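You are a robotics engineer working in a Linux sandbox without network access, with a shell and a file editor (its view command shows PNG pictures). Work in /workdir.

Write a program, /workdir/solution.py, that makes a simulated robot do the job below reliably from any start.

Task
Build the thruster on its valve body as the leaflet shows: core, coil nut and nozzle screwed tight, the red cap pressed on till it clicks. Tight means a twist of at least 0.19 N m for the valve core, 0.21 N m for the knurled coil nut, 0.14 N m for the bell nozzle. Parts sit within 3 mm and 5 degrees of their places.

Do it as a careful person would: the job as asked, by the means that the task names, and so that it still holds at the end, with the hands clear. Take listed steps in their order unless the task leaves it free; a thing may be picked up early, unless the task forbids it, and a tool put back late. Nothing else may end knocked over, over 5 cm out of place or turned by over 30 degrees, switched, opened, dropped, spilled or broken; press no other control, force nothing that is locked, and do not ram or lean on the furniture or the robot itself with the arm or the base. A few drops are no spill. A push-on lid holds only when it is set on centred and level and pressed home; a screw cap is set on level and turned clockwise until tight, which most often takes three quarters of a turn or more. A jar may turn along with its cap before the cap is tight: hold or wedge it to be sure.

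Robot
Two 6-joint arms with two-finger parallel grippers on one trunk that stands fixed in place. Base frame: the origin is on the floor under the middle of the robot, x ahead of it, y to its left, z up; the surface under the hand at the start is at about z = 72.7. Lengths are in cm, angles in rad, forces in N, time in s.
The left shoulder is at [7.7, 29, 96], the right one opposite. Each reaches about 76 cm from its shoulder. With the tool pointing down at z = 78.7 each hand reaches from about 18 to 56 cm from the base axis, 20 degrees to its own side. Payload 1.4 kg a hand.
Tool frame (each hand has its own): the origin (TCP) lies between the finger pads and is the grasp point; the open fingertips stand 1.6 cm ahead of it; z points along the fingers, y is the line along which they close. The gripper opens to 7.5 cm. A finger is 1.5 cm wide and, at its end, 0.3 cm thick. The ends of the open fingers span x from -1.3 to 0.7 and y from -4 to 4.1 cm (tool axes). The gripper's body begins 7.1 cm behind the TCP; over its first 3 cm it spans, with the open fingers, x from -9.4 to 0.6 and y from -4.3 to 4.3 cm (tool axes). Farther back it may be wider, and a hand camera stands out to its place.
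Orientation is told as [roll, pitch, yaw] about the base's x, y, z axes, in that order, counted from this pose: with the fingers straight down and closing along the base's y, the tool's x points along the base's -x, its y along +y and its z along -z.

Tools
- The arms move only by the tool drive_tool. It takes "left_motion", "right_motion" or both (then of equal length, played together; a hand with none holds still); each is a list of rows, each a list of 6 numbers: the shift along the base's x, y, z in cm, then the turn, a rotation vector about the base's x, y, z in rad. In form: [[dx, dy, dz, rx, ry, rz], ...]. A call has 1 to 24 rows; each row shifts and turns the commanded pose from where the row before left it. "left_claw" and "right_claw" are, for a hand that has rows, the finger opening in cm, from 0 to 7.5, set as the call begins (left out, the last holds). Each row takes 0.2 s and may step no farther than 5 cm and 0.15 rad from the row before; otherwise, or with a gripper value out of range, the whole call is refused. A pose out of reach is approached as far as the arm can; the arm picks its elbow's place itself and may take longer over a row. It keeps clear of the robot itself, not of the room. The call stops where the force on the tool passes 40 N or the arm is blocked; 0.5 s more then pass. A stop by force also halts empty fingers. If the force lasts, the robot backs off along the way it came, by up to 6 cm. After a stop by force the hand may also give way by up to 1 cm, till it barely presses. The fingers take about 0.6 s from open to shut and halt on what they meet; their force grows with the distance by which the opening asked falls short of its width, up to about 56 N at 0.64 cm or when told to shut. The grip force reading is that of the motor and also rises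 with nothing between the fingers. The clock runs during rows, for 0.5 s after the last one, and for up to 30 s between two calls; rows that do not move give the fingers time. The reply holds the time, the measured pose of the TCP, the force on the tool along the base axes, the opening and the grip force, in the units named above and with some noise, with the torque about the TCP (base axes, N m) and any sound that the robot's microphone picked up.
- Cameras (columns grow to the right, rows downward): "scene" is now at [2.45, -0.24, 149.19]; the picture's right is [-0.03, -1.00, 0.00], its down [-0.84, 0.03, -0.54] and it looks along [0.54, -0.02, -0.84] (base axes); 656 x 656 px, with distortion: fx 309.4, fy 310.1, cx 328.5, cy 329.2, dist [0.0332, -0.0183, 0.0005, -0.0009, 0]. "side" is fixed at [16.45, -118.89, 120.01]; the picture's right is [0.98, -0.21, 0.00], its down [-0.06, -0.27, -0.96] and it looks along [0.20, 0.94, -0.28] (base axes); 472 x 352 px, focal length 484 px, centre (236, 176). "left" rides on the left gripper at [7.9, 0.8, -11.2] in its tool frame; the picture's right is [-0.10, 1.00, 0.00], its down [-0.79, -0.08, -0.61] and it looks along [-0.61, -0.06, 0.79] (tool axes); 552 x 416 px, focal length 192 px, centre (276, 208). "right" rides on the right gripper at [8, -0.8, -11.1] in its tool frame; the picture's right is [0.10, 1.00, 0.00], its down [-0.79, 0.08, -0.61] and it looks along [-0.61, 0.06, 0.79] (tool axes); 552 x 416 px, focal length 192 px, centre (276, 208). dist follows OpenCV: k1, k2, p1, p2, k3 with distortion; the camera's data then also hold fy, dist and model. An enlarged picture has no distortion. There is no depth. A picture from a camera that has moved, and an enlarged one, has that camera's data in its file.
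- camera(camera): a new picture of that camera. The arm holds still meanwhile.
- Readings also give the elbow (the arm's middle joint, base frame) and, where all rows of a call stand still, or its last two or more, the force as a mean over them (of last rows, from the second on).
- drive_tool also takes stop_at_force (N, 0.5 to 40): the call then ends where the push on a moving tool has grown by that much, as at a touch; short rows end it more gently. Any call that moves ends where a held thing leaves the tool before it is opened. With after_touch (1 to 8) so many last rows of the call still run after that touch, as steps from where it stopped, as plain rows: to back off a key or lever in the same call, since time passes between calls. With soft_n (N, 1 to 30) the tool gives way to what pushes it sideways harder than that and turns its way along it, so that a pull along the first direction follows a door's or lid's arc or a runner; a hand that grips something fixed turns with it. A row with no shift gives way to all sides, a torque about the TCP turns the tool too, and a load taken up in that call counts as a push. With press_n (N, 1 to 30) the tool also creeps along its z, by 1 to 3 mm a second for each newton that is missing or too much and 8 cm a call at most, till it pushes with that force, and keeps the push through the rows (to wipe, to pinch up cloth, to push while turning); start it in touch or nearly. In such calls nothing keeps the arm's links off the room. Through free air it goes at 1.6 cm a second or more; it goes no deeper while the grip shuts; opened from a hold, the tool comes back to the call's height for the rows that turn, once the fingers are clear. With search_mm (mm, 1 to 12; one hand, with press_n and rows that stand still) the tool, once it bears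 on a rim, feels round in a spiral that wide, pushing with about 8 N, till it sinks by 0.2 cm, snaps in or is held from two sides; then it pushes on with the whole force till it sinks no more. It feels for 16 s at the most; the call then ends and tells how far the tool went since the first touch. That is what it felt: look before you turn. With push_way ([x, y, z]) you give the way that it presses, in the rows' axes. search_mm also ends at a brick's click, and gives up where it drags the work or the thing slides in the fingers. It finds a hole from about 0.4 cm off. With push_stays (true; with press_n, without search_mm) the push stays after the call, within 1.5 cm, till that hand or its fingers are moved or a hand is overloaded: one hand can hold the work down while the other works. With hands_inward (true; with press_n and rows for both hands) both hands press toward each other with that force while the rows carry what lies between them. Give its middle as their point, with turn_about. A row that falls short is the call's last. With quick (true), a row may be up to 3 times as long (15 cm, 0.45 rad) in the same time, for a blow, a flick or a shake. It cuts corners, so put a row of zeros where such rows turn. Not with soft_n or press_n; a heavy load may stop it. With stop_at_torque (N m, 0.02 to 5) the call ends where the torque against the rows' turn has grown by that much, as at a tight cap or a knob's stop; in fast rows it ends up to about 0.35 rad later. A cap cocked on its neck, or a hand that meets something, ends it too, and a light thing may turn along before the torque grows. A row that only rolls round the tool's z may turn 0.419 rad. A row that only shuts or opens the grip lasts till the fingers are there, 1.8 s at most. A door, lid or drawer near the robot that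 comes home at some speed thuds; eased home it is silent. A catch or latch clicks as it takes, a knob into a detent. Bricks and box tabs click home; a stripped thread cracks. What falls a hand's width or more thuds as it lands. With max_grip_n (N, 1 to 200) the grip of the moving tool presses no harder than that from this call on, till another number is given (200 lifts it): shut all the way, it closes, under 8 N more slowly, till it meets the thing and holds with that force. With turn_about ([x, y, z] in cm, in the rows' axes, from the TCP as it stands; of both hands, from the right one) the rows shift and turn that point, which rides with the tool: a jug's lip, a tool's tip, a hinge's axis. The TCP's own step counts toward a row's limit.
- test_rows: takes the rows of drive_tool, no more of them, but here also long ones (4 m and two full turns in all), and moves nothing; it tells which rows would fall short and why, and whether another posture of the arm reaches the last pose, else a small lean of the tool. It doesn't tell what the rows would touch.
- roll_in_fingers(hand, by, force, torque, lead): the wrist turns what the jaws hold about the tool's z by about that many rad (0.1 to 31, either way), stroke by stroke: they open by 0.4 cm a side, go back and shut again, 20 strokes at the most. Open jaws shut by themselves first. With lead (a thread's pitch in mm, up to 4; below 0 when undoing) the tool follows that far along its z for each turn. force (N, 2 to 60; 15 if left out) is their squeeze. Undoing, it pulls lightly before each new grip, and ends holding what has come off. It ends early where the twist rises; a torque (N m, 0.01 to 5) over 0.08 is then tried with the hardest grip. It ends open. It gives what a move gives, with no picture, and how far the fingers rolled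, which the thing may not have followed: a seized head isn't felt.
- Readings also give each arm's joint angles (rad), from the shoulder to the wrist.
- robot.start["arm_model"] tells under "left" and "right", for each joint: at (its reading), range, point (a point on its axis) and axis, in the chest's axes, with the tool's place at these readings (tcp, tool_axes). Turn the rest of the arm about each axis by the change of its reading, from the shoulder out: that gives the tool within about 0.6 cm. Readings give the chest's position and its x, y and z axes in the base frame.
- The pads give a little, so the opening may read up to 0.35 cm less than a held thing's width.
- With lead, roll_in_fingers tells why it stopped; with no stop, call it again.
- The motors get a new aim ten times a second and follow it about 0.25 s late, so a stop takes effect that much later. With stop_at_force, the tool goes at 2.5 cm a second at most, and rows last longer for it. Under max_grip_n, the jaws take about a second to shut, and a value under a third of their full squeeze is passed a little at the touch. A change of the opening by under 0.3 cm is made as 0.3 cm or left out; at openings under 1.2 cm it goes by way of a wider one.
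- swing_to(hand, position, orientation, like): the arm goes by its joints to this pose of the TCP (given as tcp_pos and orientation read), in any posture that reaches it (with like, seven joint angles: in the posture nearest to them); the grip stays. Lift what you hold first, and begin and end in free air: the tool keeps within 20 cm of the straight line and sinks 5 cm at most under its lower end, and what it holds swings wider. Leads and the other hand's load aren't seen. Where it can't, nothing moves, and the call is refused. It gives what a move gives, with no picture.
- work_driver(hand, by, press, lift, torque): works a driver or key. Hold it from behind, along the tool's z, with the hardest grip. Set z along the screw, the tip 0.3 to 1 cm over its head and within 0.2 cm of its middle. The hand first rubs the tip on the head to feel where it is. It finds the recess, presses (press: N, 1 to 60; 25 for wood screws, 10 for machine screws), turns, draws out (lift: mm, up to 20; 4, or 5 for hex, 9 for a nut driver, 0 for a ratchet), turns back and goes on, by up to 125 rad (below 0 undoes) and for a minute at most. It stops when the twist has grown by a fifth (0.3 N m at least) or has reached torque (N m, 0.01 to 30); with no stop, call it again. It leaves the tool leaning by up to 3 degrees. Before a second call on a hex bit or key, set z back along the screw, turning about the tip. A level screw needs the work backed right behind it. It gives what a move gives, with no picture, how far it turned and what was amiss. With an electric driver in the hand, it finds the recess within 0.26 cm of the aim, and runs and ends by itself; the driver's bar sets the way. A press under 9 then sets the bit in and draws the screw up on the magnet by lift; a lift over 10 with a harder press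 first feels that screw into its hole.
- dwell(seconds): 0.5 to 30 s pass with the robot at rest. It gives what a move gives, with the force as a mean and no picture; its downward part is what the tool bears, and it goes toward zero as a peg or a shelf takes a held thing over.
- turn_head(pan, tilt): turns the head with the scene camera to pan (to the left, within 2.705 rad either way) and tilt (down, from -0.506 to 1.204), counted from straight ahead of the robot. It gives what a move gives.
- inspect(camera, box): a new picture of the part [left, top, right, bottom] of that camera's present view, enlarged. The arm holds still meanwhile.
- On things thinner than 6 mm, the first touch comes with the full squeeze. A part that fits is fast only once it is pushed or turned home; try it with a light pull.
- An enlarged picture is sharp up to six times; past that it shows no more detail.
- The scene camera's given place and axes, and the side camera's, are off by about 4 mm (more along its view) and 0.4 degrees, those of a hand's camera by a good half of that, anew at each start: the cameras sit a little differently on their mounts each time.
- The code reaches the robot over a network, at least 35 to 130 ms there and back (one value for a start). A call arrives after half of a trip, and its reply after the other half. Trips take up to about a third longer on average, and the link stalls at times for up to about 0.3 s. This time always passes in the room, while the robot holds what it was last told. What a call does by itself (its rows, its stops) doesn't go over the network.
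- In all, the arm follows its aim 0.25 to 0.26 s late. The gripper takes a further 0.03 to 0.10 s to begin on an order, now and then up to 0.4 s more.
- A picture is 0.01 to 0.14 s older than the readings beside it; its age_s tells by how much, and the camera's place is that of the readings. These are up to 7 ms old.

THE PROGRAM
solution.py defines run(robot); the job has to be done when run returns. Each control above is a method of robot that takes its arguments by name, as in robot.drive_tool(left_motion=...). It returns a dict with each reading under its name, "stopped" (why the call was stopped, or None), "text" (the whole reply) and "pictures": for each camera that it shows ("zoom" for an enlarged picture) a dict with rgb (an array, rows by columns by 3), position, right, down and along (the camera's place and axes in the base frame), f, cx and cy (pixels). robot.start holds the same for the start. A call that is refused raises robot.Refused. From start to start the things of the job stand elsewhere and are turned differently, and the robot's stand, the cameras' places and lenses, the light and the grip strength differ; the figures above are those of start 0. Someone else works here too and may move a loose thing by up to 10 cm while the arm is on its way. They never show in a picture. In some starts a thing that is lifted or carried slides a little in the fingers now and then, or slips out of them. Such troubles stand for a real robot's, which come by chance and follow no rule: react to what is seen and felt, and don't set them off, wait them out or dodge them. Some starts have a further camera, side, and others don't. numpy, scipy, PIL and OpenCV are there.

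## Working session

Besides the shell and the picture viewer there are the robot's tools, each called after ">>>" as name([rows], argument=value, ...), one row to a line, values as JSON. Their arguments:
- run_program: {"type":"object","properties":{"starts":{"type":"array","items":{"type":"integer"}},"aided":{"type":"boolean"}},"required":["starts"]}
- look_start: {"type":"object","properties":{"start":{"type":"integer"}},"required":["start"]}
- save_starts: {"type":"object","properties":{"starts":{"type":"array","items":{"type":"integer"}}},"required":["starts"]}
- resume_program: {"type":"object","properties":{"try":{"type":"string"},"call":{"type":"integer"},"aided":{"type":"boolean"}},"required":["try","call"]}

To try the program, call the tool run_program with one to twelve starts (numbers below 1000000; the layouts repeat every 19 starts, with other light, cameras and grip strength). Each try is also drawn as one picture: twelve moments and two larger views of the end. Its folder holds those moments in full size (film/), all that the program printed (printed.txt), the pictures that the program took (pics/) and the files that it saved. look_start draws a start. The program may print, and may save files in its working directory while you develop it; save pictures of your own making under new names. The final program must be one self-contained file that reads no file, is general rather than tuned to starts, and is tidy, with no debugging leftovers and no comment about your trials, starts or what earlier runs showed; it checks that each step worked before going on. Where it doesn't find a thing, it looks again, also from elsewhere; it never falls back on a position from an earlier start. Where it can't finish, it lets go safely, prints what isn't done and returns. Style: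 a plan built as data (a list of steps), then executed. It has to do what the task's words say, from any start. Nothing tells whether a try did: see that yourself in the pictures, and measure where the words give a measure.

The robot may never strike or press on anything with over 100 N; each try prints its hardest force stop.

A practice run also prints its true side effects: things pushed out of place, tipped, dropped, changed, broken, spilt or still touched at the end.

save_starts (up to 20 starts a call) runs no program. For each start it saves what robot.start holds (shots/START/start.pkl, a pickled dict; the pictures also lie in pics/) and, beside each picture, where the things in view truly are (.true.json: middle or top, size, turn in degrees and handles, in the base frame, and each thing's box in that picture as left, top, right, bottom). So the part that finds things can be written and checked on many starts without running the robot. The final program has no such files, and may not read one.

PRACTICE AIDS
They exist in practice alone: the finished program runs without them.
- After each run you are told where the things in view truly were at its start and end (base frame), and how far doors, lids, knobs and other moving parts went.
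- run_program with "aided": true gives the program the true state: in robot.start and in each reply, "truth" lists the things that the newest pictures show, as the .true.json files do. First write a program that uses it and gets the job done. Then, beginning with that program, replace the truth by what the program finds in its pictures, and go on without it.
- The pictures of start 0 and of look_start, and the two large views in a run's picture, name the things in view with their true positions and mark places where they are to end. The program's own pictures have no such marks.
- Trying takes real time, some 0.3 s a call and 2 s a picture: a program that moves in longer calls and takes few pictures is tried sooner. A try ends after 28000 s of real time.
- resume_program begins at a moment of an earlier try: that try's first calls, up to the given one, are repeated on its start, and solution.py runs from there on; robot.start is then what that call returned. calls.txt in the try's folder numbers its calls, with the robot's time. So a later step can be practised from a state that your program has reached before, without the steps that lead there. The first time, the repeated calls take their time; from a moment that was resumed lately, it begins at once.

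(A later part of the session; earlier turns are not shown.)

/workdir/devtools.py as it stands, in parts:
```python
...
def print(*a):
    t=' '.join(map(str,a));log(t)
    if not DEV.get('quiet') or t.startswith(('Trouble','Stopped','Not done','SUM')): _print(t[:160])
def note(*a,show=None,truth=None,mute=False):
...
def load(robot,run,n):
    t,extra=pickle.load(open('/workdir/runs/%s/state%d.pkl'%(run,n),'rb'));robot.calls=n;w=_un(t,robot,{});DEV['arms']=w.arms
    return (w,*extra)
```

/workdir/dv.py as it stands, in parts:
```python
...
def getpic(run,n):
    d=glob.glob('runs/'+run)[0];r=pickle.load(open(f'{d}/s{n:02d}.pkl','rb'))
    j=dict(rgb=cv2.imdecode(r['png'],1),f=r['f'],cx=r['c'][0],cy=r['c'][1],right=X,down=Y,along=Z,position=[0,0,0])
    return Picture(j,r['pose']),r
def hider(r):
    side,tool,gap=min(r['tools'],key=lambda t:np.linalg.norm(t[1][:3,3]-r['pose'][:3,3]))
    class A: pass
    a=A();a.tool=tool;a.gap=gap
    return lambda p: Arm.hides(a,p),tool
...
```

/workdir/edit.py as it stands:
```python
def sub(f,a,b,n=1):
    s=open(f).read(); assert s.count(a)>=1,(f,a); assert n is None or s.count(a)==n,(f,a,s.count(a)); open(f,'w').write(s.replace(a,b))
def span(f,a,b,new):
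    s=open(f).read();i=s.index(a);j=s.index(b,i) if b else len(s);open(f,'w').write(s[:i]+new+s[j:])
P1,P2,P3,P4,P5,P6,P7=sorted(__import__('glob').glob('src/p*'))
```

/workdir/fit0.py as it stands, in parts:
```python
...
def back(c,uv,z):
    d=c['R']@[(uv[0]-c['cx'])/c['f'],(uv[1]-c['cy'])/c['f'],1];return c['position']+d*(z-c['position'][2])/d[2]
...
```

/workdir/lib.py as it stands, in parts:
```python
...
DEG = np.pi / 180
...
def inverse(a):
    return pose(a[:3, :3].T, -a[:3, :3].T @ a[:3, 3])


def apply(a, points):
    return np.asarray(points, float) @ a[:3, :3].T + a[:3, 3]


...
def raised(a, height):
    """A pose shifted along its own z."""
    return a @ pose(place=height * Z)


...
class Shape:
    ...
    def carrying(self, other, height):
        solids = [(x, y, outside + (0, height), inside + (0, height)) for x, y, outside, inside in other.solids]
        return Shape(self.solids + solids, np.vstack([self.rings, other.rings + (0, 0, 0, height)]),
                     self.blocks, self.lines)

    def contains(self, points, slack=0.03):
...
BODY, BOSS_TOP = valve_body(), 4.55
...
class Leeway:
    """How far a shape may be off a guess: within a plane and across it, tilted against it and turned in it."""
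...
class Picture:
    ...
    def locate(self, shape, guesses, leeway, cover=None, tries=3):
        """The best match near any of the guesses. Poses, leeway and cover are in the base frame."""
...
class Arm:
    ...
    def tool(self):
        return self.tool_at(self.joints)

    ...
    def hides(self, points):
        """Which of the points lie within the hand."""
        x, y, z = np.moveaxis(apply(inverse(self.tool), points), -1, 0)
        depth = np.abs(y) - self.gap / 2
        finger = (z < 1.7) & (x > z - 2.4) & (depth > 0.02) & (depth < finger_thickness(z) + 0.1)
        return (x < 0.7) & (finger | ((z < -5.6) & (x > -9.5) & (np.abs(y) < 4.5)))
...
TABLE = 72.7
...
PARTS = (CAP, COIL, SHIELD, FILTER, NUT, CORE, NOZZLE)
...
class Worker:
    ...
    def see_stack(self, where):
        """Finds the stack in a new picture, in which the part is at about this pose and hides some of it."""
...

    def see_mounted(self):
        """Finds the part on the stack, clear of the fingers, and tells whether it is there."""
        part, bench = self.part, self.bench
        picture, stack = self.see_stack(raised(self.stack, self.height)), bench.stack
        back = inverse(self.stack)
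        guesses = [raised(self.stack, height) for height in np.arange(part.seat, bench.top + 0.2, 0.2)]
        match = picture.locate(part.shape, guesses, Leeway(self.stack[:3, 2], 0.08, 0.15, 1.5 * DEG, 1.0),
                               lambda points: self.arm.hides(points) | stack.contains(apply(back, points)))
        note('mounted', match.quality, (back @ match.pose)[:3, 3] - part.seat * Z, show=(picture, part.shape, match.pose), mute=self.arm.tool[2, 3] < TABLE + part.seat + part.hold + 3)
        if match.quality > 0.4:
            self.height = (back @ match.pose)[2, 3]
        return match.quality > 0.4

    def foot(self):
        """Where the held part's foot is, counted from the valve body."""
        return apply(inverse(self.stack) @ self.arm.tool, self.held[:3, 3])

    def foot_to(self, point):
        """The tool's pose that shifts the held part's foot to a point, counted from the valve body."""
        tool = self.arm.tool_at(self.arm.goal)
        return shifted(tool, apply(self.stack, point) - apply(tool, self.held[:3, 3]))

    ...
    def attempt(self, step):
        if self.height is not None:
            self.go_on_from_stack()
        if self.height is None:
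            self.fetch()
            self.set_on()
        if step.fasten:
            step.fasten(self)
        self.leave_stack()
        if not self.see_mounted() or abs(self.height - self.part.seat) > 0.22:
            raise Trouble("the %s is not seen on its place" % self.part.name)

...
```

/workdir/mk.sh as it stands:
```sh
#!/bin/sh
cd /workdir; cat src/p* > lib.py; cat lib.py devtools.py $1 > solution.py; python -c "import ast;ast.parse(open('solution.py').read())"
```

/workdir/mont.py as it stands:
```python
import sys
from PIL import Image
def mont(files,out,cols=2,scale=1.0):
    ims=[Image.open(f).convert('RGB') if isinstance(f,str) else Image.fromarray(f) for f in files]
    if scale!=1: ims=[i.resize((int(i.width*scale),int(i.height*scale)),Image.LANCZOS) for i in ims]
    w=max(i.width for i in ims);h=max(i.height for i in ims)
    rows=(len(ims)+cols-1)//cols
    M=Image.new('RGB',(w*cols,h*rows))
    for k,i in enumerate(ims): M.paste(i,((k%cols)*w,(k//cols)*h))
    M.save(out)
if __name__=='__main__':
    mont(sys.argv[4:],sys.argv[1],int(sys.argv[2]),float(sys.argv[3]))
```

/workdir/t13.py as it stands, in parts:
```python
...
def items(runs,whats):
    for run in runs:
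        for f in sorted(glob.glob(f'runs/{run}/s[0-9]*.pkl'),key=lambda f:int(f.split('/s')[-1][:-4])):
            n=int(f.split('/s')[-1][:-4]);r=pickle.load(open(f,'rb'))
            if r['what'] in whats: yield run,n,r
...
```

```bash
cd /workdir && cat src/p5_planner.py src/p7_plan.py devtools.py e14.py sv.py dv.py
```

```text
# ------------------------------------------------------------------ reach and clearance

FINGER_POINTS = np.array([(0.6, -5), (0.6, -3), (0.6, -1.5), (0.6, 0), (0.6, 1.6), (-0.7, 1.6), (-1.5, 0.8), (-2.3, 0),
                          (-3.2, -1), (-4, -2), (-5.1, -3), (-6.2, -4), (-9.7, -5.2), (-1, -1), (-2.5, -3.2)])
HAND_BALLS = np.array([(x, y, -8.6, 2.7) for x in (-7.4, -4.4, -1.4) for y in (-2.6, 2.6)]
                      + [(-4.4, 0, -12.5, 4.0), (-4.4, 0, -17, 4.6), (4, 0, -11.3, 1.9), (8.2, 0, -11.6, 2.9)])
LEANS, AZIMUTHS = np.arange(-40, 71, 5), np.arange(0, 360, 10)
ATTITUDES = np.array([[attitude(azimuth * DEG, lean * DEG) for azimuth in AZIMUTHS] for lean in LEANS])
HOVER, LAYING_COST = 5.0, 6.0
RESTING_PLACES = [np.array([x, y]) for x in (32, 39, 46) for y in (-27, -18, -9, 0, 9, 18, 27)]


def hand_balls(opening):
    """Balls (x, y, z, radius) that stand for the hand, with some room to spare away from the fingertips."""
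    x, z = FINGER_POINTS.T
    spare = 0.07 * np.hypot(x - GRASP_POINT[0], z - GRASP_POINT[2])
    return np.vstack([np.c_[x, side * (opening / 2 + face * finger_thickness(z)), z, spare]
                      for side in (-1, 1) for face in (0, 1)] + [HAND_BALLS])


class Space:
    """The room that the things on the bench leave to an arm."""

    def __init__(self, bench, arm, without=None):
        self.arm, self.bench = arm, bench
        body = bench.body[:3, 3]
        self.boxes = np.array([(body - (4.5, 6, 0), body + (4.5, 6, 1.3)),
                               ((-20, -60, 60), (16.5, 60, 92)),
                               ((36, bench.left_edge + 7, 0), (150, 200, 105)),
                               ((25, -200, 0), (150, -55, TABLE + 10))])
        self.stack = np.array([(body - (2.3, 2.3, 0), body + (4.4, 2.3, 3.3)),
                               (body - (2.2, 2.2, 0), body + (2.2, 2.2, bench.top))])
        self.balls = np.vstack([part.balls(where) for part, where in bench.loose.items() if part is not without]
                               + [(6, -30 * arm.sign, 96, 12), (20, -48 * arm.sign, 108, 16)])

    def distance(self, points, at_stack=False):
        """How far each point is from the nearest thing on or beside the table."""
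        x, y, z = np.moveaxis(apply(inverse(self.bench.leaflet), points), -1, 0)
        gaps = np.maximum(np.maximum(0.5 * z - 0.866 * x - 0.3, np.abs(y) - 21.3), z - 27)
        for low, high in self.boxes if at_stack else np.vstack([self.boxes, self.stack]):
            gaps = np.minimum(gaps, np.linalg.norm(points - np.clip(points, low, high), axis=-1))
        for ball in self.balls:
            gaps = np.minimum(gaps, np.linalg.norm(points - ball[:3], axis=-1) - ball[3])
        return gaps

    def clearance(self, poses, balls, at_stack=False):
        """For each tool pose, the least distance from the tool's balls to anything. The table may be nearer."""
        points = balls[:, :3] @ np.swapaxes(poses[..., :3, :3], -1, -2) + poses[..., None, :3, 3]
        return (np.minimum(self.distance(points, at_stack), points[..., 2] - TABLE + 0.6) - balls[:, 3]).min(-1)

    def cost(self, poses, opening, lifts=(0, HOVER), at_stack=False):
        """How awkward each tool pose is, also when lifted; infinite where it cannot be taken."""
        poses = np.array([pose(place=lift * Z) @ poses for lift in lifts])
        room = self.arm.room(self.arm.joints_for(poses)).min(0)
        clear = np.zeros_like(room)
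        clear[room > 0.09] = self.clearance(poses[:, room > 0.09], hand_balls(opening), at_stack).min(0)
        return np.where(clear > 0.15, (0.25 / np.maximum(room, 0.09)) ** 2 + (0.9 / np.maximum(clear, 0.15)) ** 2, np.inf)

    def route(self, target, balls):
        """A path of joint angles to a tool pose: the most direct one that keeps well clear of everything."""
        arm, best, least = self.arm, None, np.inf
        start = arm.tool
        for rise, climb, back in itertools.product((0, 3, 7, 12, 18), (0, 3, 7, 12, 18), (0, 7)):
            detour = 0.02 * (1.3 * rise + climb + back)
            if detour > least:
                continue
            vias = shifted(start, (-back, 0, rise)), shifted(target, (-back, 0, climb))
            leave, arrive = arm.line(start, vias[0]), arm.line(vias[1], target)
            path = np.vstack([leave, np.linspace(leave[-1], arrive[0], 40), arrive])
            clear = self.clearance(np.array([arm.tool_at(joints) for joints in path]), balls)
            travelled = np.r_[0, np.cumsum(np.abs(np.diff(path, axis=0)).max(1))]
            wanted = np.minimum(3.0, np.minimum(clear[0] + 6 * travelled, clear[-1] + 6 * (travelled[-1] - travelled)))
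            room = arm.room(path)
            cost = detour + (wanted - clear).max() + 30 * max(min(room[0], room[-1], 0.08) - room.min(), 0.0)
            if cost < least:
                best, least = path, cost
        return best


# ------------------------------------------------------------------ choosing grasps

@dataclass
class Grasp:
    """A way to take a part off the table. If it can't be mounted so, it is first laid down elsewhere:
    lay is then the pose that it gets there."""
    cost: float
    arm: Arm = None
    axes: np.ndarray = None
    lay: np.ndarray = None


def mounting_costs(space, part):
    """The cost of each lean and azimuth of the hand that brings a part onto the stack."""
    poses = part.hand(raised(space.bench.body, part.perch), ATTITUDES)
    costs = space.cost(poses, part.opening, (0, space.bench.top - part.perch + 2.5), at_stack=True)
    if part.thread:
        costs = np.max([np.roll(costs, steps, 1) for steps in range(4)], axis=0)
    fit = (LEANS >= part.leans[0]) & (LEANS <= part.leans[1])
    return costs + np.where(fit, ((LEANS - 40) / 20) ** 2, np.inf)[:, None]


def holds(spaces, part, where):
    """The ways to hold a part that rests on the table: (cost, tool axes) for each (arm, lean against its axis)."""
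    tilt, found = int(round(tilt_of(where) / DEG / 5)) * 5, {}
    if tilt % 180:
        axes, tilts = rot(heading(where[:3, 2]) * Z) @ ATTITUDES[:, ::len(AZIMUTHS) // 2], (tilt, -tilt)
    else:
        axes, tilts = ATTITUDES, [tilt] * len(AZIMUTHS)
    for space in spaces:
        costs = space.cost(part.hand(where, axes), part.opening)
        for row, column in sorted(np.argwhere(np.isfinite(costs)), key=lambda at: -costs[tuple(at)]):
            found[space.arm, (LEANS[row] + tilts[column]) % 360] = costs[row, column], axes[row, column]
    return found


def resting_poses(space, part):
    """Yields the poses in which a part can be laid down, clear of everything."""
    for place, tilt in itertools.product(RESTING_PLACES, part.rests[:1] if part.rests[0] else (0, 90)):
        for azimuth in range(0, 360, 30) if tilt else [0]:
            lay = part.resting(place, tilt, azimuth * DEG)
            if space.distance(part.balls(lay)[:, :3]).min() > part.radius + 2.5:
                yield lay


def choose_grasp(bench, arms, part):
    """Works back from the holds that can mount a part to those that can lay it down for a better one."""
    spaces = [Space(bench, arm, part) for arm in arms]
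    onward = {(space.arm, lean): (cost, None) for space in spaces
              for lean, cost in zip(LEANS % 360, mounting_costs(space, part).min(1))}

    def best(options):
        return min((Grasp(cost + onward[key][0], key[0], axes, onward[key][1])
                    for key, (cost, axes) in options.items() if key in onward),
                   key=lambda grasp: grasp.cost, default=Grasp(np.inf))

    here = holds(spaces, part, bench.loose[part])
    if best(here).cost > 2 * LAYING_COST:
        for lay, options in 3 * [(lay, holds(spaces, part, lay)) for lay in resting_poses(spaces[0], part)]:
            after = best(options).cost + LAYING_COST
            for key, (cost, _) in options.items():
                if cost + after < onward.get(key, (np.inf,))[0]:
                    onward[key] = cost + after, lay
    if np.isinf(best(here).cost):
        raise Trouble("neither hand can get at the " + part.name)
    return best(here)


# ------------------------------------------------------------------ the plan

@dataclass(frozen=True)
class Step:
    words: str
    part: Part
    fasten: Callable = None


ATTEMPTS = 9
PLAN = [
    Step("set the filter into the valve body", FILTER),
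    Step("screw the valve core tight", CORE, partial(Worker.screw, torque=0.19)),
    Step("slide the coil onto the core", COIL),
    Step("set the shield over the coil", SHIELD),
    Step("screw the coil nut tight", NUT, partial(Worker.screw, torque=0.21)),
    Step("screw the bell nozzle tight", NOZZLE, partial(Worker.screw, torque=0.14)),
    Step("press the red cap on till it clicks", CAP, Worker.press),
]


def run(robot):
    worker, steps = Worker(robot), list(PLAN)
    try:
        worker.get_ready()
        while steps:
            worker.carry_out(steps[0])
            print("Done:", steps.pop(0).words)
    except (Trouble, robot.Refused) as trouble:
        print("Stopped:", trouble)
    with suppress(Trouble, robot.Refused):
        worker.withdraw()
    for step in steps:
        print("Not done:", step.words)
import pickle
np.set_printoptions(suppress=True,precision=2,linewidth=220)
DEV={'n':0,'robot':None}
LOG=[]
def log(t):
    with open('log.txt','a') as o: o.write(t+'\n')
_print=print
def print(*a):
    t=' '.join(map(str,a));log(t)
    if not DEV.get('quiet') or t.startswith(('Trouble','Stopped','Not done','SUM')): _print(t[:160])
def note(*a,show=None,truth=None,mute=False):
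    out=[]
    if truth and 'truth' in DEV['robot'].start and DEV.get('truth',True) and not mute:
        truth[0].arm.look(apply(truth[0].bench.body,truth[0].bench.top*Z),7);a=a+('T',tru(truth[1]))
    for v in a:
        if isinstance(v,(float,np.floating)): out.append('%.2f'%v)
        elif isinstance(v,(np.ndarray,list)): out.append('['+' '.join('%.2f'%x for x in np.ravel(v))+']')
        elif v is not None: out.append(str(v))
    r=DEV['robot']
    tag=''
    if show:
        pic,shape,where=show;DEV['n']+=1;tag=' <%02d>'%DEV['n']
        im=pic.rgb.copy();_,px,_=pic.outline(shape,inverse(pic.pose)@where)
        for u,v in px: cv2.circle(im,(int((u-.5)*16),int((v-.5)*16)),10,(255,0,255),-1,cv2.LINE_AA,4)
        cv2.imwrite('s%02d.jpg'%DEV['n'],im[...,::-1],[1,92])
        pickle.dump(dict(what=a[0],png=cv2.imencode('.png',pic.rgb)[1],f=pic.focal,c=pic.centre,pose=pic.pose,where=where,tools=[(x.side,x.tool,x.gap) for x in DEV.get('arms',[])],ctx=DEV['ctx']() if 'ctx' in DEV else None),open('s%02d.pkl'%DEV['n'],'wb'))
    (log if mute else print)('%s%d@%.0f '%('  ' if mute else '',r.calls,r.time)+' '.join(out)+tag)
class Spy:
    def __init__(s,robot): s.r=robot;s.start=robot.start;s.Refused=robot.Refused;s.calls=0;s.time=0;s.truth={};s.pics=0;s.keep(robot.start);DEV['robot']=s
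    def keep(s,r):
        s.time=r.get('time_s',s.time)
        for t in r.get('truth') or []: s.truth[t['name']]=t
    def __getattr__(s,n):
        f=getattr(s.r,n)
        def g(**k):
            r=f(**k);s.calls+=1;s.keep(r)
            if r.get('pictures'): s.pics=s.calls
            if n=='drive_tool':
                with open('drives.pkl','ab') as o: pickle.dump((s.calls,k,{a:b for a,b in r.items() if a not in('pictures','text','truth')},[(x.side,x.load) for x in DEV.get('arms',[])]),o)
            if r.get('heard'): print('   SOUND',s.calls,r['heard'])
            if r.get('stopped') and 'stop_at_torque' not in k: print('   STOP',s.calls,r['stopped'])
            return r
        return g
TN={'filter':'sintered gas filter','valve core':'valve core','coil':'solenoid coil','shield':'coil shield','coil nut':'knurled coil nut','nozzle':'bell nozzle','cap':'nozzle dust cap'}
def tru(part):
    t=DEV['robot'].truth.get(TN[part.name]);return '' if t is None else '%s y%s t%s'%(t['centre'],t['yaw'],t['tilt'])
def _flat(o):
    if isinstance(o,Spy): return('robot',)
    if isinstance(o,Part): return('part',o.name)
    if isinstance(o,Match): return('val',None)
    if type(o).__name__ in('Worker','Bench','Arm','Camera','Picture'): return('obj',type(o).__name__,id(o),{k:_flat(v) for k,v in o.__dict__.items() if k not in('edge_maps','soft')})
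    if isinstance(o,dict): return('dict',[(_flat(k),_flat(v)) for k,v in o.items()])
    if isinstance(o,list): return('list',[_flat(v) for v in o])
    return('val',o)
def _un(t,robot,memo):
    if t[0]=='robot': return robot
    if t[0]=='part': return [p for p in PARTS if p.name==t[1]][0]
    if t[0]=='obj':
        if t[2] not in memo:
            o=memo[t[2]]=object.__new__(globals()[t[1]]);o.__dict__.update({k:_un(v,robot,memo) for k,v in t[3].items()})
        return memo[t[2]]
    if t[0]=='dict': return {_un(k,robot,memo):_un(v,robot,memo) for k,v in t[1]}
    if t[0]=='list': return [_un(v,robot,memo) for v in t[1]]
    return t[1]
def save(w,*extra):
    n=DEV['robot'].calls;pickle.dump((_flat(w),extra),open('state%d.pkl'%n,'wb'));print('STATE',n)
def load(robot,run,n):
    t,extra=pickle.load(open('/workdir/runs/%s/state%d.pkl'%(run,n),'rb'));robot.calls=n;w=_un(t,robot,{});DEV['arms']=w.arms
    return (w,*extra)
RESUME=None
REVERSE=False
DEV['quiet']=True
def run(robot):
    robot=Spy(robot)
    if RESUME: w,=load(robot,*RESUME)
    else: w=Worker(robot);DEV['arms']=w.arms
    DEV['ctx']=lambda:dict(part=w.part and w.part.name,mounted={p.name:h for p,h in w.bench.mounted.items()},body=w.bench.body,truth=dict(robot.truth),stack=w.stack,held=w.held,height=w.height)
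    def saving(f):
        def g(self,*a,**k): save(self);return f(self,*a,**k)
        return g
    Worker.set_on=saving(Worker.set_on)
    if REVERSE:
        def screw2(self,torque):
            Worker.screw(self,torque)
            arm=self.arm;start=arm.tool_at(arm.goal);out=[]
            for a in range(2,31,2):
                path=arm.joints_for([turned(start,a*DEG*Z,self.stack[:3,3])]*2);arm.follow(path,pushing_down(1.0));out.append(arm.torque)
            note('REVERSE',out,truth=(self,self.part))
            Worker.screw(self,torque)
        PLAN[:]=[replace(s,fasten=partial(screw2,**s.fasten.keywords)) if s.part.thread else s for s in PLAN]
    steps=[s for s in PLAN if s.part not in w.bench.mounted]
    try:
        if not RESUME: w.get_ready()
        while steps:
            save(w);w.carry_out(steps[0]);note('DONE',steps[0].part.name,truth=(w,steps.pop(0).part))
    except (Trouble,robot.Refused) as t: print('Stopped:',t)
    w.withdraw()
    for s in steps: print('Not done:',s.words)
import sys,cv2,glob
from mont import mont
d=glob.glob('runs/'+sys.argv[1])[0];sc=float(sys.argv[2]);cols=int(sys.argv[3])
ims=[]
for n in sys.argv[4:]:
    f=f'{d}/s{int(n):02d}.jpg' if not n.startswith('p') else glob.glob(f'{d}/pics/{int(n[1:]):03d}_*.png')[0]
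    im=cv2.imread(f)[...,::-1].copy();cv2.putText(im,n,(5,25),0,.9,(255,255,0),2);ims.append(im)
mont(ims,'v/a.png',cols,sc)
from lib import *
import pickle, time, sys
from mont import mont
def draw(pic,items,s=1,crop=None):
    im=cv2.resize(pic.rgb,None,fx=s,fy=s,interpolation=cv2.INTER_CUBIC).copy()
    allp=[]
    for k,(shape,where,*cov) in enumerate(items):
        _,px,_=pic.outline(shape,where,*cov);allp.append(px)
        col=[(255,0,255),(0,255,0),(255,128,0),(0,255,255)][k%4]
        for u,v in px*s: cv2.circle(im,(int((u-.5)*16),int((v-.5)*16)),14,col,-1,cv2.LINE_AA,4)
    if crop is not None:
        p=np.vstack(allp);lo=np.maximum((p.min(0)-crop)*s,0).astype(int);hi=((p.max(0)+crop)*s).astype(int)
        im=im[lo[1]:hi[1],lo[0]:hi[0]]
    return im
import json,glob
from PIL import Image
def getpic(run,n):
    d=glob.glob('runs/'+run)[0];r=pickle.load(open(f'{d}/s{n:02d}.pkl','rb'))
    j=dict(rgb=cv2.imdecode(r['png'],1),f=r['f'],cx=r['c'][0],cy=r['c'][1],right=X,down=Y,along=Z,position=[0,0,0])
    return Picture(j,r['pose']),r
def hider(r):
    side,tool,gap=min(r['tools'],key=lambda t:np.linalg.norm(t[1][:3,3]-r['pose'][:3,3]))
    class A: pass
    a=A();a.tool=tool;a.gap=gap
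    return lambda p: Arm.hides(a,p),tool
def bright(pic,g=.55):
    pic.rgb=(255*(pic.rgb/255.)**g).astype(np.uint8);return pic
```

```bash
cd /workdir && ls runs | tail -20; grep -n "DONE shield" runs/033_start38/log.txt; awk '/DONE shield/{f=1} f' runs/033_start38/log.txt | head -90 | cut -c1-170
```

```text
027_start6
027_start7
028_start1
028_start4
029_start29
029_start30
029_start41
029_start42
031_start31
031_start32
031_start33
031_start34
032_start29
032_start30
032_start32
032_start34
033_start35
033_start36
033_start37
033_start38
191:277@420 DONE shield T [57.0, -6.0, 81.6] y155.0 t0
277@420 DONE shield T [57.0, -6.0, 81.6] y155.0 t0
STATE 277
280@425 survey [0.78 0.87 0.59]
280@425 grasp coil nut right 0.96 
283@433 hover 0.17 [0.84 0.72 -0.21] <77>
Trouble: the coil nut is no longer where it was
289@441 survey [0.78 0.86 0.59]
289@441 grasp coil nut right 1.11 
292@449 hover 0.71 [0.02 0.03 -0.00] <78>
  294@452 down [-0.07 0.07 -0.10]
  294@452 at part [0.07 -0.07 0.10]
297@454 hold 2.86 [0.57 0.64 0.64] [0.06 0.00 1.34] 0.79 <79>
STATE 297
297@454 offer 60.00 0.33
299@458 hold 2.86 [0.66 0.67 0.67] [0.07 0.01 1.33] 0.24 <80>
300@458 stack 0.57 [0.00 -0.01 -0.32 -0.24 0.12 -0.07] <81>
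304@462 stack 0.56 [0.08 0.03 0.11 0.06 -0.10 -0.08] <82>
307@465 settled [0.08 -0.07 12.96]
  308@466 lower 12.36 [-0.19 -0.08 11.93] [-0.40 -0.40 0.90]
  309@467 lower 11.76 [-0.10 -0.04 11.51] [0.30 -0.30 0.80]
  310@468 lower 11.16 [0.01 0.01 10.90] [1.00 -0.50 0.20]
  311@470 lower 10.63 [0.02 0.04 10.86] [-0.20 -1.30 6.60]
312@470 hold 2.88 [0.52 0.57 0.54] [0.21 -0.01 1.14] 1.52 <83>
313@470 stack 0.57 [0.01 0.03 -0.06 -0.10 0.02 0.00] <84>
314@470 seated [-0.22 -0.04 0.10] T [57.0, -6.0, 84.3] y121.0 t0
315@474 strokes right 7.14 50.00 90.00 130.00
  319@482 stack 0.49 [0.01 0.43 0.33 0.30 -0.35 0.04] <85>
  319@482 mounted 0.48 [0.03 -0.10 0.94] <86>
  319@482 back [-0.02 -0.11 -0.40]
  321@487 stack 0.49 [-0.09 -0.10 -0.05 0.20 -0.10 0.06] <87>
  321@487 mounted 0.52 [0.04 -0.07 1.02] <88>
  321@487 back [0.03 0.13 -0.12]
  323@494 stroke 1.02 2.86 124.00 0.05 [0.17 -0.35 -0.38]
  327@502 stack 0.49 [0.03 0.04 0.04 0.20 -0.10 0.12] <89>
  327@502 mounted 0.51 [0.04 -0.06 0.96] <90>
  327@502 back [-0.02 -0.01 0.16]
  329@509 stroke 0.96 2.80 124.00 0.10 [0.02 -0.24 -0.17]
  333@516 stack 0.52 [0.03 0.03 -0.02 0.18 -0.17 0.23] <91>
  333@516 mounted 0.51 [0.05 -0.06 0.90] <92>
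  333@516 back [0.22 0.07 0.12]
  335@523 stroke 0.90 2.80 124.00 0.11 [0.07 -0.27 -0.26]
  339@531 stack 0.50 [-0.01 -0.02 0.04 0.07 0.04 0.14] <93>
  339@531 mounted 0.51 [0.04 -0.05 0.83] <94>
  339@531 back [-0.12 0.10 -0.06]
  341@538 stroke 0.83 2.83 124.00 0.09 [0.10 -0.24 -0.37]
  345@545 stack 0.52 [0.01 0.03 -0.04 0.05 -0.04 0.03] <95>
  345@545 mounted 0.54 [-0.39 0.09 2.77] <96>
Trouble: the coil nut is not down on its place
  349@552 stack 0.53 [0.08 -0.52 -0.31 -0.13 0.09 -0.36] <97>
349@552 mounted 0.69 [0.11 0.06 0.72] <98>
  351@555 down [-0.14 0.04 -0.26]
  352@556 at part [-0.15 -0.08 0.03]
352@556 strokes right 7.03 50.00 90.00 130.00
  355@561 stack 0.54 [-0.17 0.50 0.36 0.00 -0.08 0.17] <99>
  355@561 mounted 0.60 [-0.00 -0.05 2.07] <100>
Trouble: the coil nut is not down on its place
  359@568 stack 0.54 [0.23 -0.50 -0.34 -0.09 0.04 -0.31] <101>
359@568 mounted 0.68 [0.10 0.05 0.73] <102>
  361@572 down [-0.01 -0.00 -0.04]
  361@572 at part [0.01 0.00 0.04]
361@572 strokes right 7.05 50.00 90.00 130.00
  364@576 stack 0.53 [-0.15 0.53 0.33 0.07 -0.09 0.24] <103>
  364@576 mounted 0.46 [0.06 -0.10 0.67] <104>
  364@576 back [0.09 -0.30 -0.34]
  366@581 stack 0.52 [0.01 -0.10 -0.10 -0.01 0.09 0.11] <105>
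  366@581 mounted 0.54 [0.05 -0.05 0.79] <106>
  366@581 back [-0.04 0.22 0.03]
  368@588 stroke 0.79 2.83 124.00 0.09 [0.19 -0.29 -0.24]
  372@596 stack 0.52 [0.03 0.06 0.13 0.08 -0.05 0.12] <107>
  372@596 mounted 0.51 [0.03 -0.06 0.71] <108>
  372@596 back [-0.05 -0.09 -0.18]
  374@603 stroke 0.71 2.86 124.00 0.07 [-0.05 -0.19 -0.53]
  378@611 stack 0.51 [-0.05 0.02 -0.06 0.06 0.06 0.10] <109>
  378@611 mounted 0.52 [0.05 -0.07 0.67] <110>
  378@611 back [0.04 0.03 0.06]
  380@617 stroke 0.67 2.86 124.00 0.08 [0.05 -0.22 -0.35]
  384@625 stack 0.53 [0.03 0.03 -0.02 0.07 -0.01 -0.01] <111>
  384@625 mounted 0.55 [0.10 -0.07 2.62] <112>
Trouble: the coil nut is not down on its place
  388@632 stack 0.52 [0.11 -0.53 -0.24 -0.11 0.14 -0.38] <113>
388@632 mounted 0.69 [0.07 0.05 0.54] <114>
  390@636 down [0.08 -0.09 0.06]
  391@637 at part [-0.06 0.04 -0.01]
391@637 strokes right 7.05 50.00 90.00 130.00
  394@641 stack 0.47 [-0.15 0.47 0.33 0.09 0.16 0.03] <115>
  394@641 mounted 0.51 [-0.01 -0.08 0.49] <116>
  394@641 back [-0.03 -0.22 -0.70]
  396@647 stack 0.49 [-0.05 -0.02 -0.05 0.14 -0.03 0.12] <117>
  396@647 mounted 0.53 [0.03 -0.06 2.49] <118>
Trouble: the coil nut is not down on its place
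```

```bash
cd /workdir && export OMP_NUM_THREADS=1 OPENBLAS_NUM_THREADS=1 && cp -r src src_ctx6 && nproc && cat > t20.py <<'EOF'
from dv import *
import os
from multiprocessing import Pool
TN={'filter':'sintered gas filter','valve core':'valve core','coil':'solenoid coil','shield':'coil shield','coil nut':'knurled coil nut','nozzle':'bell nozzle','cap':'nozzle dust cap'}
P={p.name:p for p in PARTS}
def one(f):
    r=pickle.load(open(f,'rb'))
    if r['what']!='mounted': return None
    run=f.split('/')[1];n=int(os.path.basename(f)[1:-4])
    pic,r=getpic(run,n);c=r['ctx'];part=P[c['part']];hide,tool=hider(r)
    st=BODY;top=BOSS_TOP
    for k,h in c['mounted'].items(): st=st.carrying(P[k].shape,h);top=max(top,h+P[k].height)
    S=c['stack'];back=inverse(S)
    cover=lambda p: hide(p)|st.contains(apply(back,p))
    def find(hs):
        m=pic.locate(part.shape,[raised(S,h) for h in hs],Leeway(S[:3,2],0.08,0.15,1.5*DEG,1.0),cover)
        return m.quality,(back@m.pose)[:3,3]
    near=find(np.unique(np.maximum(min(c['height'],part.perch)+np.array([.15,0,-.15,-.3]),part.seat)))
    wide=find(np.arange(part.seat,top+.2,.2))
    t=c['truth'].get(TN[part.name]);th=t['centre'][2]-TABLE-part.height/2
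    return run,n,part.name,c['height']-part.seat,th-part.seat,near[0],near[1][2]-th,np.hypot(*near[1][:2]),wide[0],wide[1][2]-th,np.hypot(*wide[1][:2])
if __name__=='__main__':
    fs=sorted(sum([glob.glob('runs/%s/s[0-9]*.pkl'%a) for a in sys.argv[1:]],[]))
    with Pool(4) as p: R=[x for x in p.map(one,fs,8) if x]
    pickle.dump(R,open('/tmp/t20.pkl','wb'))
    for name in P:
        A=np.array([x[3:] for x in R if x[2]==name])
        if len(A): print(name,len(A),'near q min/med %.2f %.2f'%(A[:,2].min(),np.median(A[:,2])),'err med %.2f'%np.median(A[:,3]),'p2/p98',np.percentile(A[:,3],[0,2,98,100]).round(2),'off max %.2f'%A[:,4].max())
    for x in R:
        if abs(x[6]-x[9])>0.15 or abs(x[6])>0.22: print(x[0],x[1],x[2],np.round(x[3:],2))
EOF
time python t20.py '031*' '033*'
```

```text
1
cap 7 near q min/med 0.66 0.76 err med -0.02 p2/p98 [-0.11 -0.11  0.02  0.02] off max 0.22
coil 8 near q min/med 0.73 0.78 err med 0.00 p2/p98 [-0.02 -0.02  0.07  0.08] off max 0.12
shield 8 near q min/med 0.62 0.70 err med -0.05 p2/p98 [-0.07 -0.07 -0.04 -0.04] off max 0.05
filter 8 near q min/med 0.68 0.78 err med -0.03 p2/p98 [-0.04 -0.04 -0.   -0.  ] off max 0.07
coil nut 219 near q min/med 0.22 0.62 err med 0.04 p2/p98 [-0.07 -0.03  0.13  1.06] off max 0.18
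valve core 121 near q min/med 0.40 0.58 err med -0.05 p2/p98 [-0.19 -0.18  0.04  0.08] off max 0.14
nozzle 142 near q min/med 0.52 0.66 err med 0.01 p2/p98 [-0.05 -0.03  0.08  0.1 ] off max 0.12
033_start38 100 coil nut [ 0.72  0.74  0.55 -0.05  0.11  0.6   1.33  0.05]
033_start38 112 coil nut [0.67 0.54 0.5  0.07 0.06 0.55 2.08 0.12]
033_start38 118 coil nut [0.49 0.54 0.49 0.02 0.05 0.53 1.95 0.07]
033_start38 122 coil nut [0.53 0.54 0.43 0.04 0.04 0.55 1.62 0.31]
033_start38 142 coil nut [0.25 0.14 0.46 0.04 0.06 0.55 2.12 0.17]
033_start38 144 coil nut [ 2.26  0.14  0.22  1.03  0.18  0.6  -0.03  0.08]
033_start38 146 coil nut [ 0.11  0.14  0.41 -0.    0.06  0.5   1.67  0.09]
033_start38 148 coil nut [ 1.81  0.14  0.25  1.06  0.11  0.6  -0.04  0.11]
033_start38 152 coil nut [0.15 0.04 0.47 0.08 0.06 0.53 2.19 0.09]
033_start38 96 coil nut [0.83 0.74 0.5  0.04 0.08 0.54 2.03 0.4 ]
real	0m52.883s
user	1m42.174s
sys	0m2.116s
```

```bash
cd /workdir && export OMP_NUM_THREADS=1 OPENBLAS_NUM_THREADS=1 && cat > /tmp/ed.py <<'EOF'
from edit import *
span(P6,'    def see_mounted(self):','    def foot(self):','''    def see_mounted(self):
        """Finds the part on the stack, clear of the fingers, and tells whether it is there.
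        It is taken to be about where it was, unless the picture clearly shows it elsewhere."""
        part, bench = self.part, self.bench
        picture, stack = self.see_stack(raised(self.stack, self.height)), bench.stack
        back = inverse(self.stack)

        def locate(heights):
            return picture.locate(part.shape, [raised(self.stack, height) for height in heights],
                                  Leeway(self.stack[:3, 2], 0.08, 0.15, 1.5 * DEG, 1.0),
                                  lambda points: self.arm.hides(points) | stack.contains(apply(back, points)))

        near = locate(np.unique(np.maximum(min(self.height, part.perch) + np.linspace(-0.3, 0.15, 4), part.seat)))
        anywhere = locate(np.arange(part.seat, bench.top + 0.2, 0.2))
        match = anywhere if anywhere.quality > near.quality + 0.15 else near
        note('mounted', [near.quality, anywhere.quality], (back @ match.pose)[:3, 3] - part.seat * Z, show=(picture, part.shape, match.pose), mute=self.arm.tool[2, 3] < TABLE + part.seat + part.hold + 3)
        if match.quality > 0.4:
            self.height = (back @ match.pose)[2, 3]
        return match.quality > 0.4

''')
sub(P6,'abs(self.height - self.part.seat) > 0.22:','self.height > self.part.seat + 0.22:')
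sub(P7,'ATTEMPTS = 9','ATTEMPTS = 12')
EOF
PYTHONPATH=. python /tmp/ed.py && ./mk.sh e14.py
```

```text
(no output)
```

>>> run_program(starts=[57,39,40,43,44,45,46,47], aided=true)

```text
start 57: the program ran to its end; ended at 962 s after 576 calls; force stops 0; side effects: none; picture: runs/034_start57/film.png
truly, at the start (base frame, cm): sintered gas filter middle [41.8, -2.9, 74.0], turned -90.0 degrees; solenoid coil middle [44.2, 27.9, 74.1], turned -119.0 degrees; coil shield middle [49.2, -34.7, 73.6], turned 83.0 degrees; valve core middle [56.0, -26.0, 74.8], turned 23.0 degrees; knurled coil nut middle [48.3, 0.0, 73.4], turned 86.0 degrees; bell nozzle middle [43.6, -15.6, 74.3], turned 139.0 degrees; nozzle dust cap middle [54.2, 26.4, 73.5], turned 47.0 degrees; mirror segment middle [44.0, -67.0, 73.5], turned -96.0 degrees; mirror segment middle [52.5, -67.0, 73.5], turned -76.0 degrees; mirror segment middle [44.0, -76.0, 73.5], turned -70.0 degrees
truly, at the end (base frame, cm): sintered gas filter middle [57.0, -6.0, 77.4], turned -58.0 degrees; solenoid coil middle [57.0, -6.1, 80.8], turned 161.0 degrees; coil shield middle [57.0, -6.1, 81.6], turned 162.0 degrees; valve core middle [57.0, -6.0, 80.7], turned 179.0 degrees; knurled coil nut middle [57.0, -6.0, 83.2], turned 92.0 degrees; bell nozzle middle [57.0, -6.0, 86.9], turned -44.0 degrees; nozzle dust cap middle [57.0, -6.0, 89.4], turned 39.0 degrees; mirror segment middle [44.0, -67.0, 73.5], turned -96.0 degrees; mirror segment middle [44.0, -76.0, 73.5], turned -70.0 degrees; mirror segment middle [52.5, -67.0, 73.5], turned -76.0 degrees

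start 39: the program ran to its end; ended at 972 s after 566 calls; force stops 0; side effects: none; picture: runs/034_start39/film.png
truly, at the start (base frame, cm): sintered gas filter middle [29.2, -4.6, 74.0], turned 83.0 degrees; solenoid coil middle [54.0, 12.5, 74.1], turned 57.0 degrees; coil shield middle [57.9, -22.1, 73.6], turned 166.0 degrees; valve core middle [41.1, -17.0, 74.8], turned 112.0 degrees; knurled coil nut middle [50.2, -31.3, 73.4], turned -69.0 degrees; bell nozzle middle [52.6, 31.4, 74.3], turned 123.0 degrees; nozzle dust cap middle [42.7, 11.3, 73.5], turned -147.0 degrees
truly, at the end (base frame, cm): sintered gas filter middle [52.0, -6.0, 77.4], turned 1.0 degrees; solenoid coil middle [52.0, -6.0, 80.8], turned 48.0 degrees; coil shield middle [52.0, -6.1, 81.6], turned -146.0 degrees; valve core middle [52.0, -6.0, 80.7], turned -117.0 degrees; knurled coil nut middle [52.0, -6.0, 83.2], turned -82.0 degrees; bell nozzle middle [52.0, -6.0, 86.9], turned -153.0 degrees; nozzle dust cap middle [52.0, -6.0, 89.4], turned -130.0 degrees; mirror segment middle [39.0, -67.0, 73.5], turned -96.0 degrees; mirror segment middle [47.5, -67.0, 73.5], turned -76.0 degrees; mirror segment middle [39.0, -76.0, 73.5], turned -70.0 degrees

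start 40: the program ran to its end; ended at 1009 s after 606 calls; force stops 0; side effects: none; picture: runs/034_start40/film.png
truly, at the start (base frame, cm): sintered gas filter middle [41.2, -9.3, 74.0], turned 153.0 degrees; solenoid coil middle [36.7, 30.4, 74.1], turned 166.0 degrees; coil shield middle [34.0, -15.0, 73.6], turned 53.0 degrees; valve core middle [25.6, -29.0, 74.8], turned -158.0 degrees; knurled coil nut middle [28.5, 3.5, 73.4], turned 171.0 degrees; bell nozzle middle [30.3, 9.7, 74.3], turned 51.0 degrees; nozzle dust cap middle [52.9, 33.5, 73.5], turned 151.0 degrees; leaflet middle [69.7, 17.5, 86.0], turned -92.0 degrees
truly, at the end (base frame, cm): sintered gas filter middle [47.0, 4.0, 77.4], turned 137.0 degrees; solenoid coil middle [47.0, 4.0, 80.8], turned -142.0 degrees; coil shield middle [47.0, 3.9, 81.6], turned 79.0 degrees; valve core middle [47.0, 4.0, 80.7], turned -83.0 degrees; knurled coil nut middle [47.0, 4.0, 83.2], turned 128.0 degrees; bell nozzle middle [47.0, 4.0, 86.9], turned -169.0 degrees; nozzle dust cap middle [47.0, 4.0, 89.4], turned 153.0 degrees; mirror segment middle [34.0, -57.0, 73.5], turned -96.0 degrees; mirror segment middle [34.0, -66.0, 73.5], turned -70.0 degrees; mirror segment middle [42.5, -57.0, 73.5], turned -76.0 degrees; mirror segment middle [42.5, -66.0, 73.5], turned -87.0 degrees
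Trouble: the coil nut is no longer where it was

start 43: the program ran to its end; ended at 1081 s after 640 calls; force stops 0; side effects: none; picture: runs/034_start43/film.png
truly, at the start (base frame, cm): sintered gas filter middle [25.1, 12.6, 74.0], turned -83.0 degrees; solenoid coil middle [54.4, 24.8, 74.1], turned 119.0 degrees; coil shield middle [54.2, -30.0, 73.6], turned 93.0 degrees; valve core middle [40.9, -18.4, 74.8], turned 116.0 degrees; knurled coil nut middle [30.2, 0.1, 73.4], turned -103.0 degrees; bell nozzle middle [48.3, -7.2, 74.3], turned 123.0 degrees; nozzle dust cap middle [42.9, 45.5, 73.5], turned 14.0 degrees; mirror segment middle [39.0, -57.0, 73.5], turned -96.0 degrees; mirror segment middle [47.5, -57.0, 73.5], turned -76.0 degrees; mirror segment middle [39.0, -66.0, 73.5], turned -70.0 degrees; mirror segment middle [47.5, -66.0, 73.5], turned -87.0 degrees; leaflet middle [71.5, 12.9, 86.0], turned -89.0 degrees
truly, at the end (base frame, cm): sintered gas filter middle [52.0, 4.0, 77.4], turned -144.0 degrees; solenoid coil middle [52.0, 4.0, 80.8], turned 60.0 degrees; coil shield middle [52.0, 4.0, 81.6], turned 113.0 degrees; valve core middle [52.0, 4.0, 80.7], turned -130.0 degrees; knurled coil nut middle [52.0, 4.0, 83.2], turned -13.0 degrees; bell nozzle middle [52.0, 4.0, 86.9], turned -81.0 degrees; nozzle dust cap middle [52.0, 4.0, 89.4], turned -78.0 degrees; mirror segment middle [39.0, -57.0, 73.5], turned -96.0 degrees; mirror segment middle [39.0, -66.0, 73.5], turned -70.0 degrees; mirror segment middle [47.5, -57.0, 73.5], turned -76.0 degrees; mirror segment middle [47.5, -66.0, 73.5], turned -87.0 degrees

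start 44: the program ran to its end; ended at 1026 s after 590 calls; force stops 0; side effects: none; picture: runs/034_start44/film.png
truly, at the start (base frame, cm): sintered gas filter middle [31.6, 24.3, 74.0], turned -96.0 degrees; solenoid coil middle [47.3, 5.9, 74.1], turned 91.0 degrees; coil shield middle [31.5, -14.1, 73.6], turned 53.0 degrees; valve core middle [23.4, -24.6, 74.8], turned 164.0 degrees; knurled coil nut middle [43.0, -15.5, 73.4], turned -129.0 degrees; bell nozzle middle [24.4, 10.8, 74.3], turned 178.0 degrees; nozzle dust cap middle [42.2, 23.0, 73.5], turned 97.0 degrees; leaflet middle [66.7, 15.0, 86.0], turned -81.0 degrees
truly, at the end (base frame, cm): sintered gas filter middle [47.0, -6.0, 77.4], turned -54.0 degrees; solenoid coil middle [47.0, -6.0, 80.8], turned 104.0 degrees; coil shield middle [46.9, -6.0, 81.6], turned 80.0 degrees; valve core middle [47.0, -6.0, 80.7], turned -160.0 degrees; knurled coil nut middle [47.0, -6.0, 83.2], turned -163.0 degrees; bell nozzle middle [47.0, -6.0, 86.9], turned 159.0 degrees; nozzle dust cap middle [47.0, -6.0, 89.4], turned 129.0 degrees; mirror segment middle [34.0, -67.0, 73.5], turned -96.0 degrees; mirror segment middle [42.5, -67.0, 73.5], turned -76.0 degrees; mirror segment middle [34.0, -76.0, 73.5], turned -70.0 degrees; mirror segment middle [42.5, -76.0, 73.5], turned -87.0 degrees
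Trouble: the cap is not in the hand

start 45: the program ran to its end; ended at 1029 s after 597 calls; force stops 0; side effects: none; picture: runs/034_start45/film.png
truly, at the start (base frame, cm): sintered gas filter middle [39.5, 24.7, 74.0], turned -126.0 degrees; solenoid coil middle [29.1, 38.8, 74.1], turned 141.0 degrees; coil shield middle [40.3, -6.0, 73.6], turned -38.0 degrees; valve core middle [34.1, 12.2, 74.8], turned -31.0 degrees; knurled coil nut middle [61.9, -13.1, 73.4], turned 171.0 degrees; bell nozzle middle [47.4, -5.4, 74.3], turned 156.0 degrees; nozzle dust cap middle [46.9, 16.5, 73.5], turned -30.0 degrees; mirror segment middle [39.0, -57.0, 73.5], turned -96.0 degrees; mirror segment middle [47.5, -57.0, 73.5], turned -76.0 degrees; mirror segment middle [39.0, -66.0, 73.5], turned -70.0 degrees; mirror segment middle [47.5, -66.0, 73.5], turned -87.0 degrees
truly, at the end (base frame, cm): sintered gas filter middle [52.0, 4.0, 77.4], turned -84.0 degrees; solenoid coil middle [52.0, 4.0, 80.8], turned 16.0 degrees; coil shield middle [52.0, 4.1, 81.6], turned 10.0 degrees; valve core middle [52.0, 4.0, 80.7], turned -162.0 degrees; knurled coil nut middle [52.0, 4.0, 83.2], turned -164.0 degrees; bell nozzle middle [52.0, 4.0, 86.9], turned -111.0 degrees; nozzle dust cap middle [52.0, 4.0, 89.4], turned -71.0 degrees; mirror segment middle [39.0, -57.0, 73.5], turned -96.0 degrees; mirror segment middle [39.0, -66.0, 73.5], turned -70.0 degrees; mirror segment middle [47.5, -57.0, 73.5], turned -76.0 degrees; mirror segment middle [47.5, -66.0, 73.5], turned -87.0 degrees

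start 46: the program ran to its end; ended at 1000 s after 585 calls; force stops 0; side effects: none; picture: runs/034_start46/film.png
truly, at the start (base frame, cm): sintered gas filter middle [43.5, 21.0, 74.0], turned -60.0 degrees; solenoid coil middle [42.4, 51.5, 74.1], turned -19.0 degrees; coil shield middle [45.4, -13.8, 73.6], turned 121.0 degrees; valve core middle [49.1, -0.2, 74.8], turned 77.0 degrees; knurled coil nut middle [38.2, -30.6, 73.4], turned -72.0 degrees; bell nozzle middle [41.7, 29.8, 74.3], turned 43.0 degrees; nozzle dust cap middle [41.1, 11.9, 73.5], turned -99.0 degrees; leaflet middle [67.4, 33.7, 86.0], turned -76.0 degrees
truly, at the end (base frame, cm): sintered gas filter middle [52.0, 9.0, 77.4], turned -131.0 degrees; solenoid coil middle [52.0, 9.0, 80.8], turned -123.0 degrees; coil shield middle [52.0, 9.0, 81.6], turned -137.0 degrees; valve core middle [52.0, 9.0, 80.7], turned -54.0 degrees; knurled coil nut middle [52.0, 9.0, 83.2], turned -75.0 degrees; bell nozzle middle [52.0, 9.0, 86.9], turned -105.0 degrees; nozzle dust cap middle [52.0, 9.0, 89.4], turned -138.0 degrees; mirror segment middle [39.0, -52.0, 73.5], turned -96.0 degrees; mirror segment middle [39.0, -61.0, 73.5], turned -70.0 degrees; mirror segment middle [47.5, -52.0, 73.5], turned -76.0 degrees; mirror segment middle [47.5, -61.0, 73.5], turned -87.0 degrees
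Trouble: the arm was stopped on its way: stopped in row 8 (right hand): the held thing left the tool; the commanded pose is now the measured one

start 47: the program ran to its end; ended at 1054 s after 603 calls; force stops 0; side effects: none; picture: runs/034_start47/film.png
truly, at the start (base frame, cm): sintered gas filter middle [61.9, 28.5, 74.0], turned -3.0 degrees; solenoid coil middle [30.8, 42.5, 74.1], turned 67.0 degrees; coil shield middle [46.1, 0.1, 73.6], turned -116.0 degrees; valve core middle [58.6, -15.6, 74.8], turned 161.0 degrees; knurled coil nut middle [46.2, -16.2, 73.4], turned -105.0 degrees; bell nozzle middle [34.7, 33.0, 74.3], turned 78.0 degrees; nozzle dust cap middle [52.3, 22.7, 73.5], turned -173.0 degrees; mirror segment middle [44.0, -52.0, 73.5], turned -96.0 degrees; mirror segment middle [44.0, -61.0, 73.5], turned -70.0 degrees; mirror segment middle [52.5, -52.0, 73.5], turned -76.0 degrees; mirror segment middle [52.5, -61.0, 73.5], turned -87.0 degrees
truly, at the end (base frame, cm): sintered gas filter middle [57.0, 9.0, 77.4], turned -22.0 degrees; solenoid coil middle [57.0, 9.0, 80.8], turned -46.0 degrees; coil shield middle [57.0, 8.9, 81.6], turned -99.0 degrees; valve core middle [57.0, 9.0, 80.7], turned -131.0 degrees; knurled coil nut middle [57.0, 9.0, 83.2], turned -71.0 degrees; bell nozzle middle [57.0, 9.0, 86.9], turned -148.0 degrees; nozzle dust cap middle [57.0, 9.0, 89.4], turned -152.0 degrees; mirror segment middle [44.0, -52.0, 73.5], turned -96.0 degrees; mirror segment middle [44.0, -61.0, 73.5], turned -70.0 degrees; mirror segment middle [52.5, -52.0, 73.5], turned -76.0 degrees; mirror segment middle [52.5, -61.0, 73.5], turned -87.0 degrees
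```

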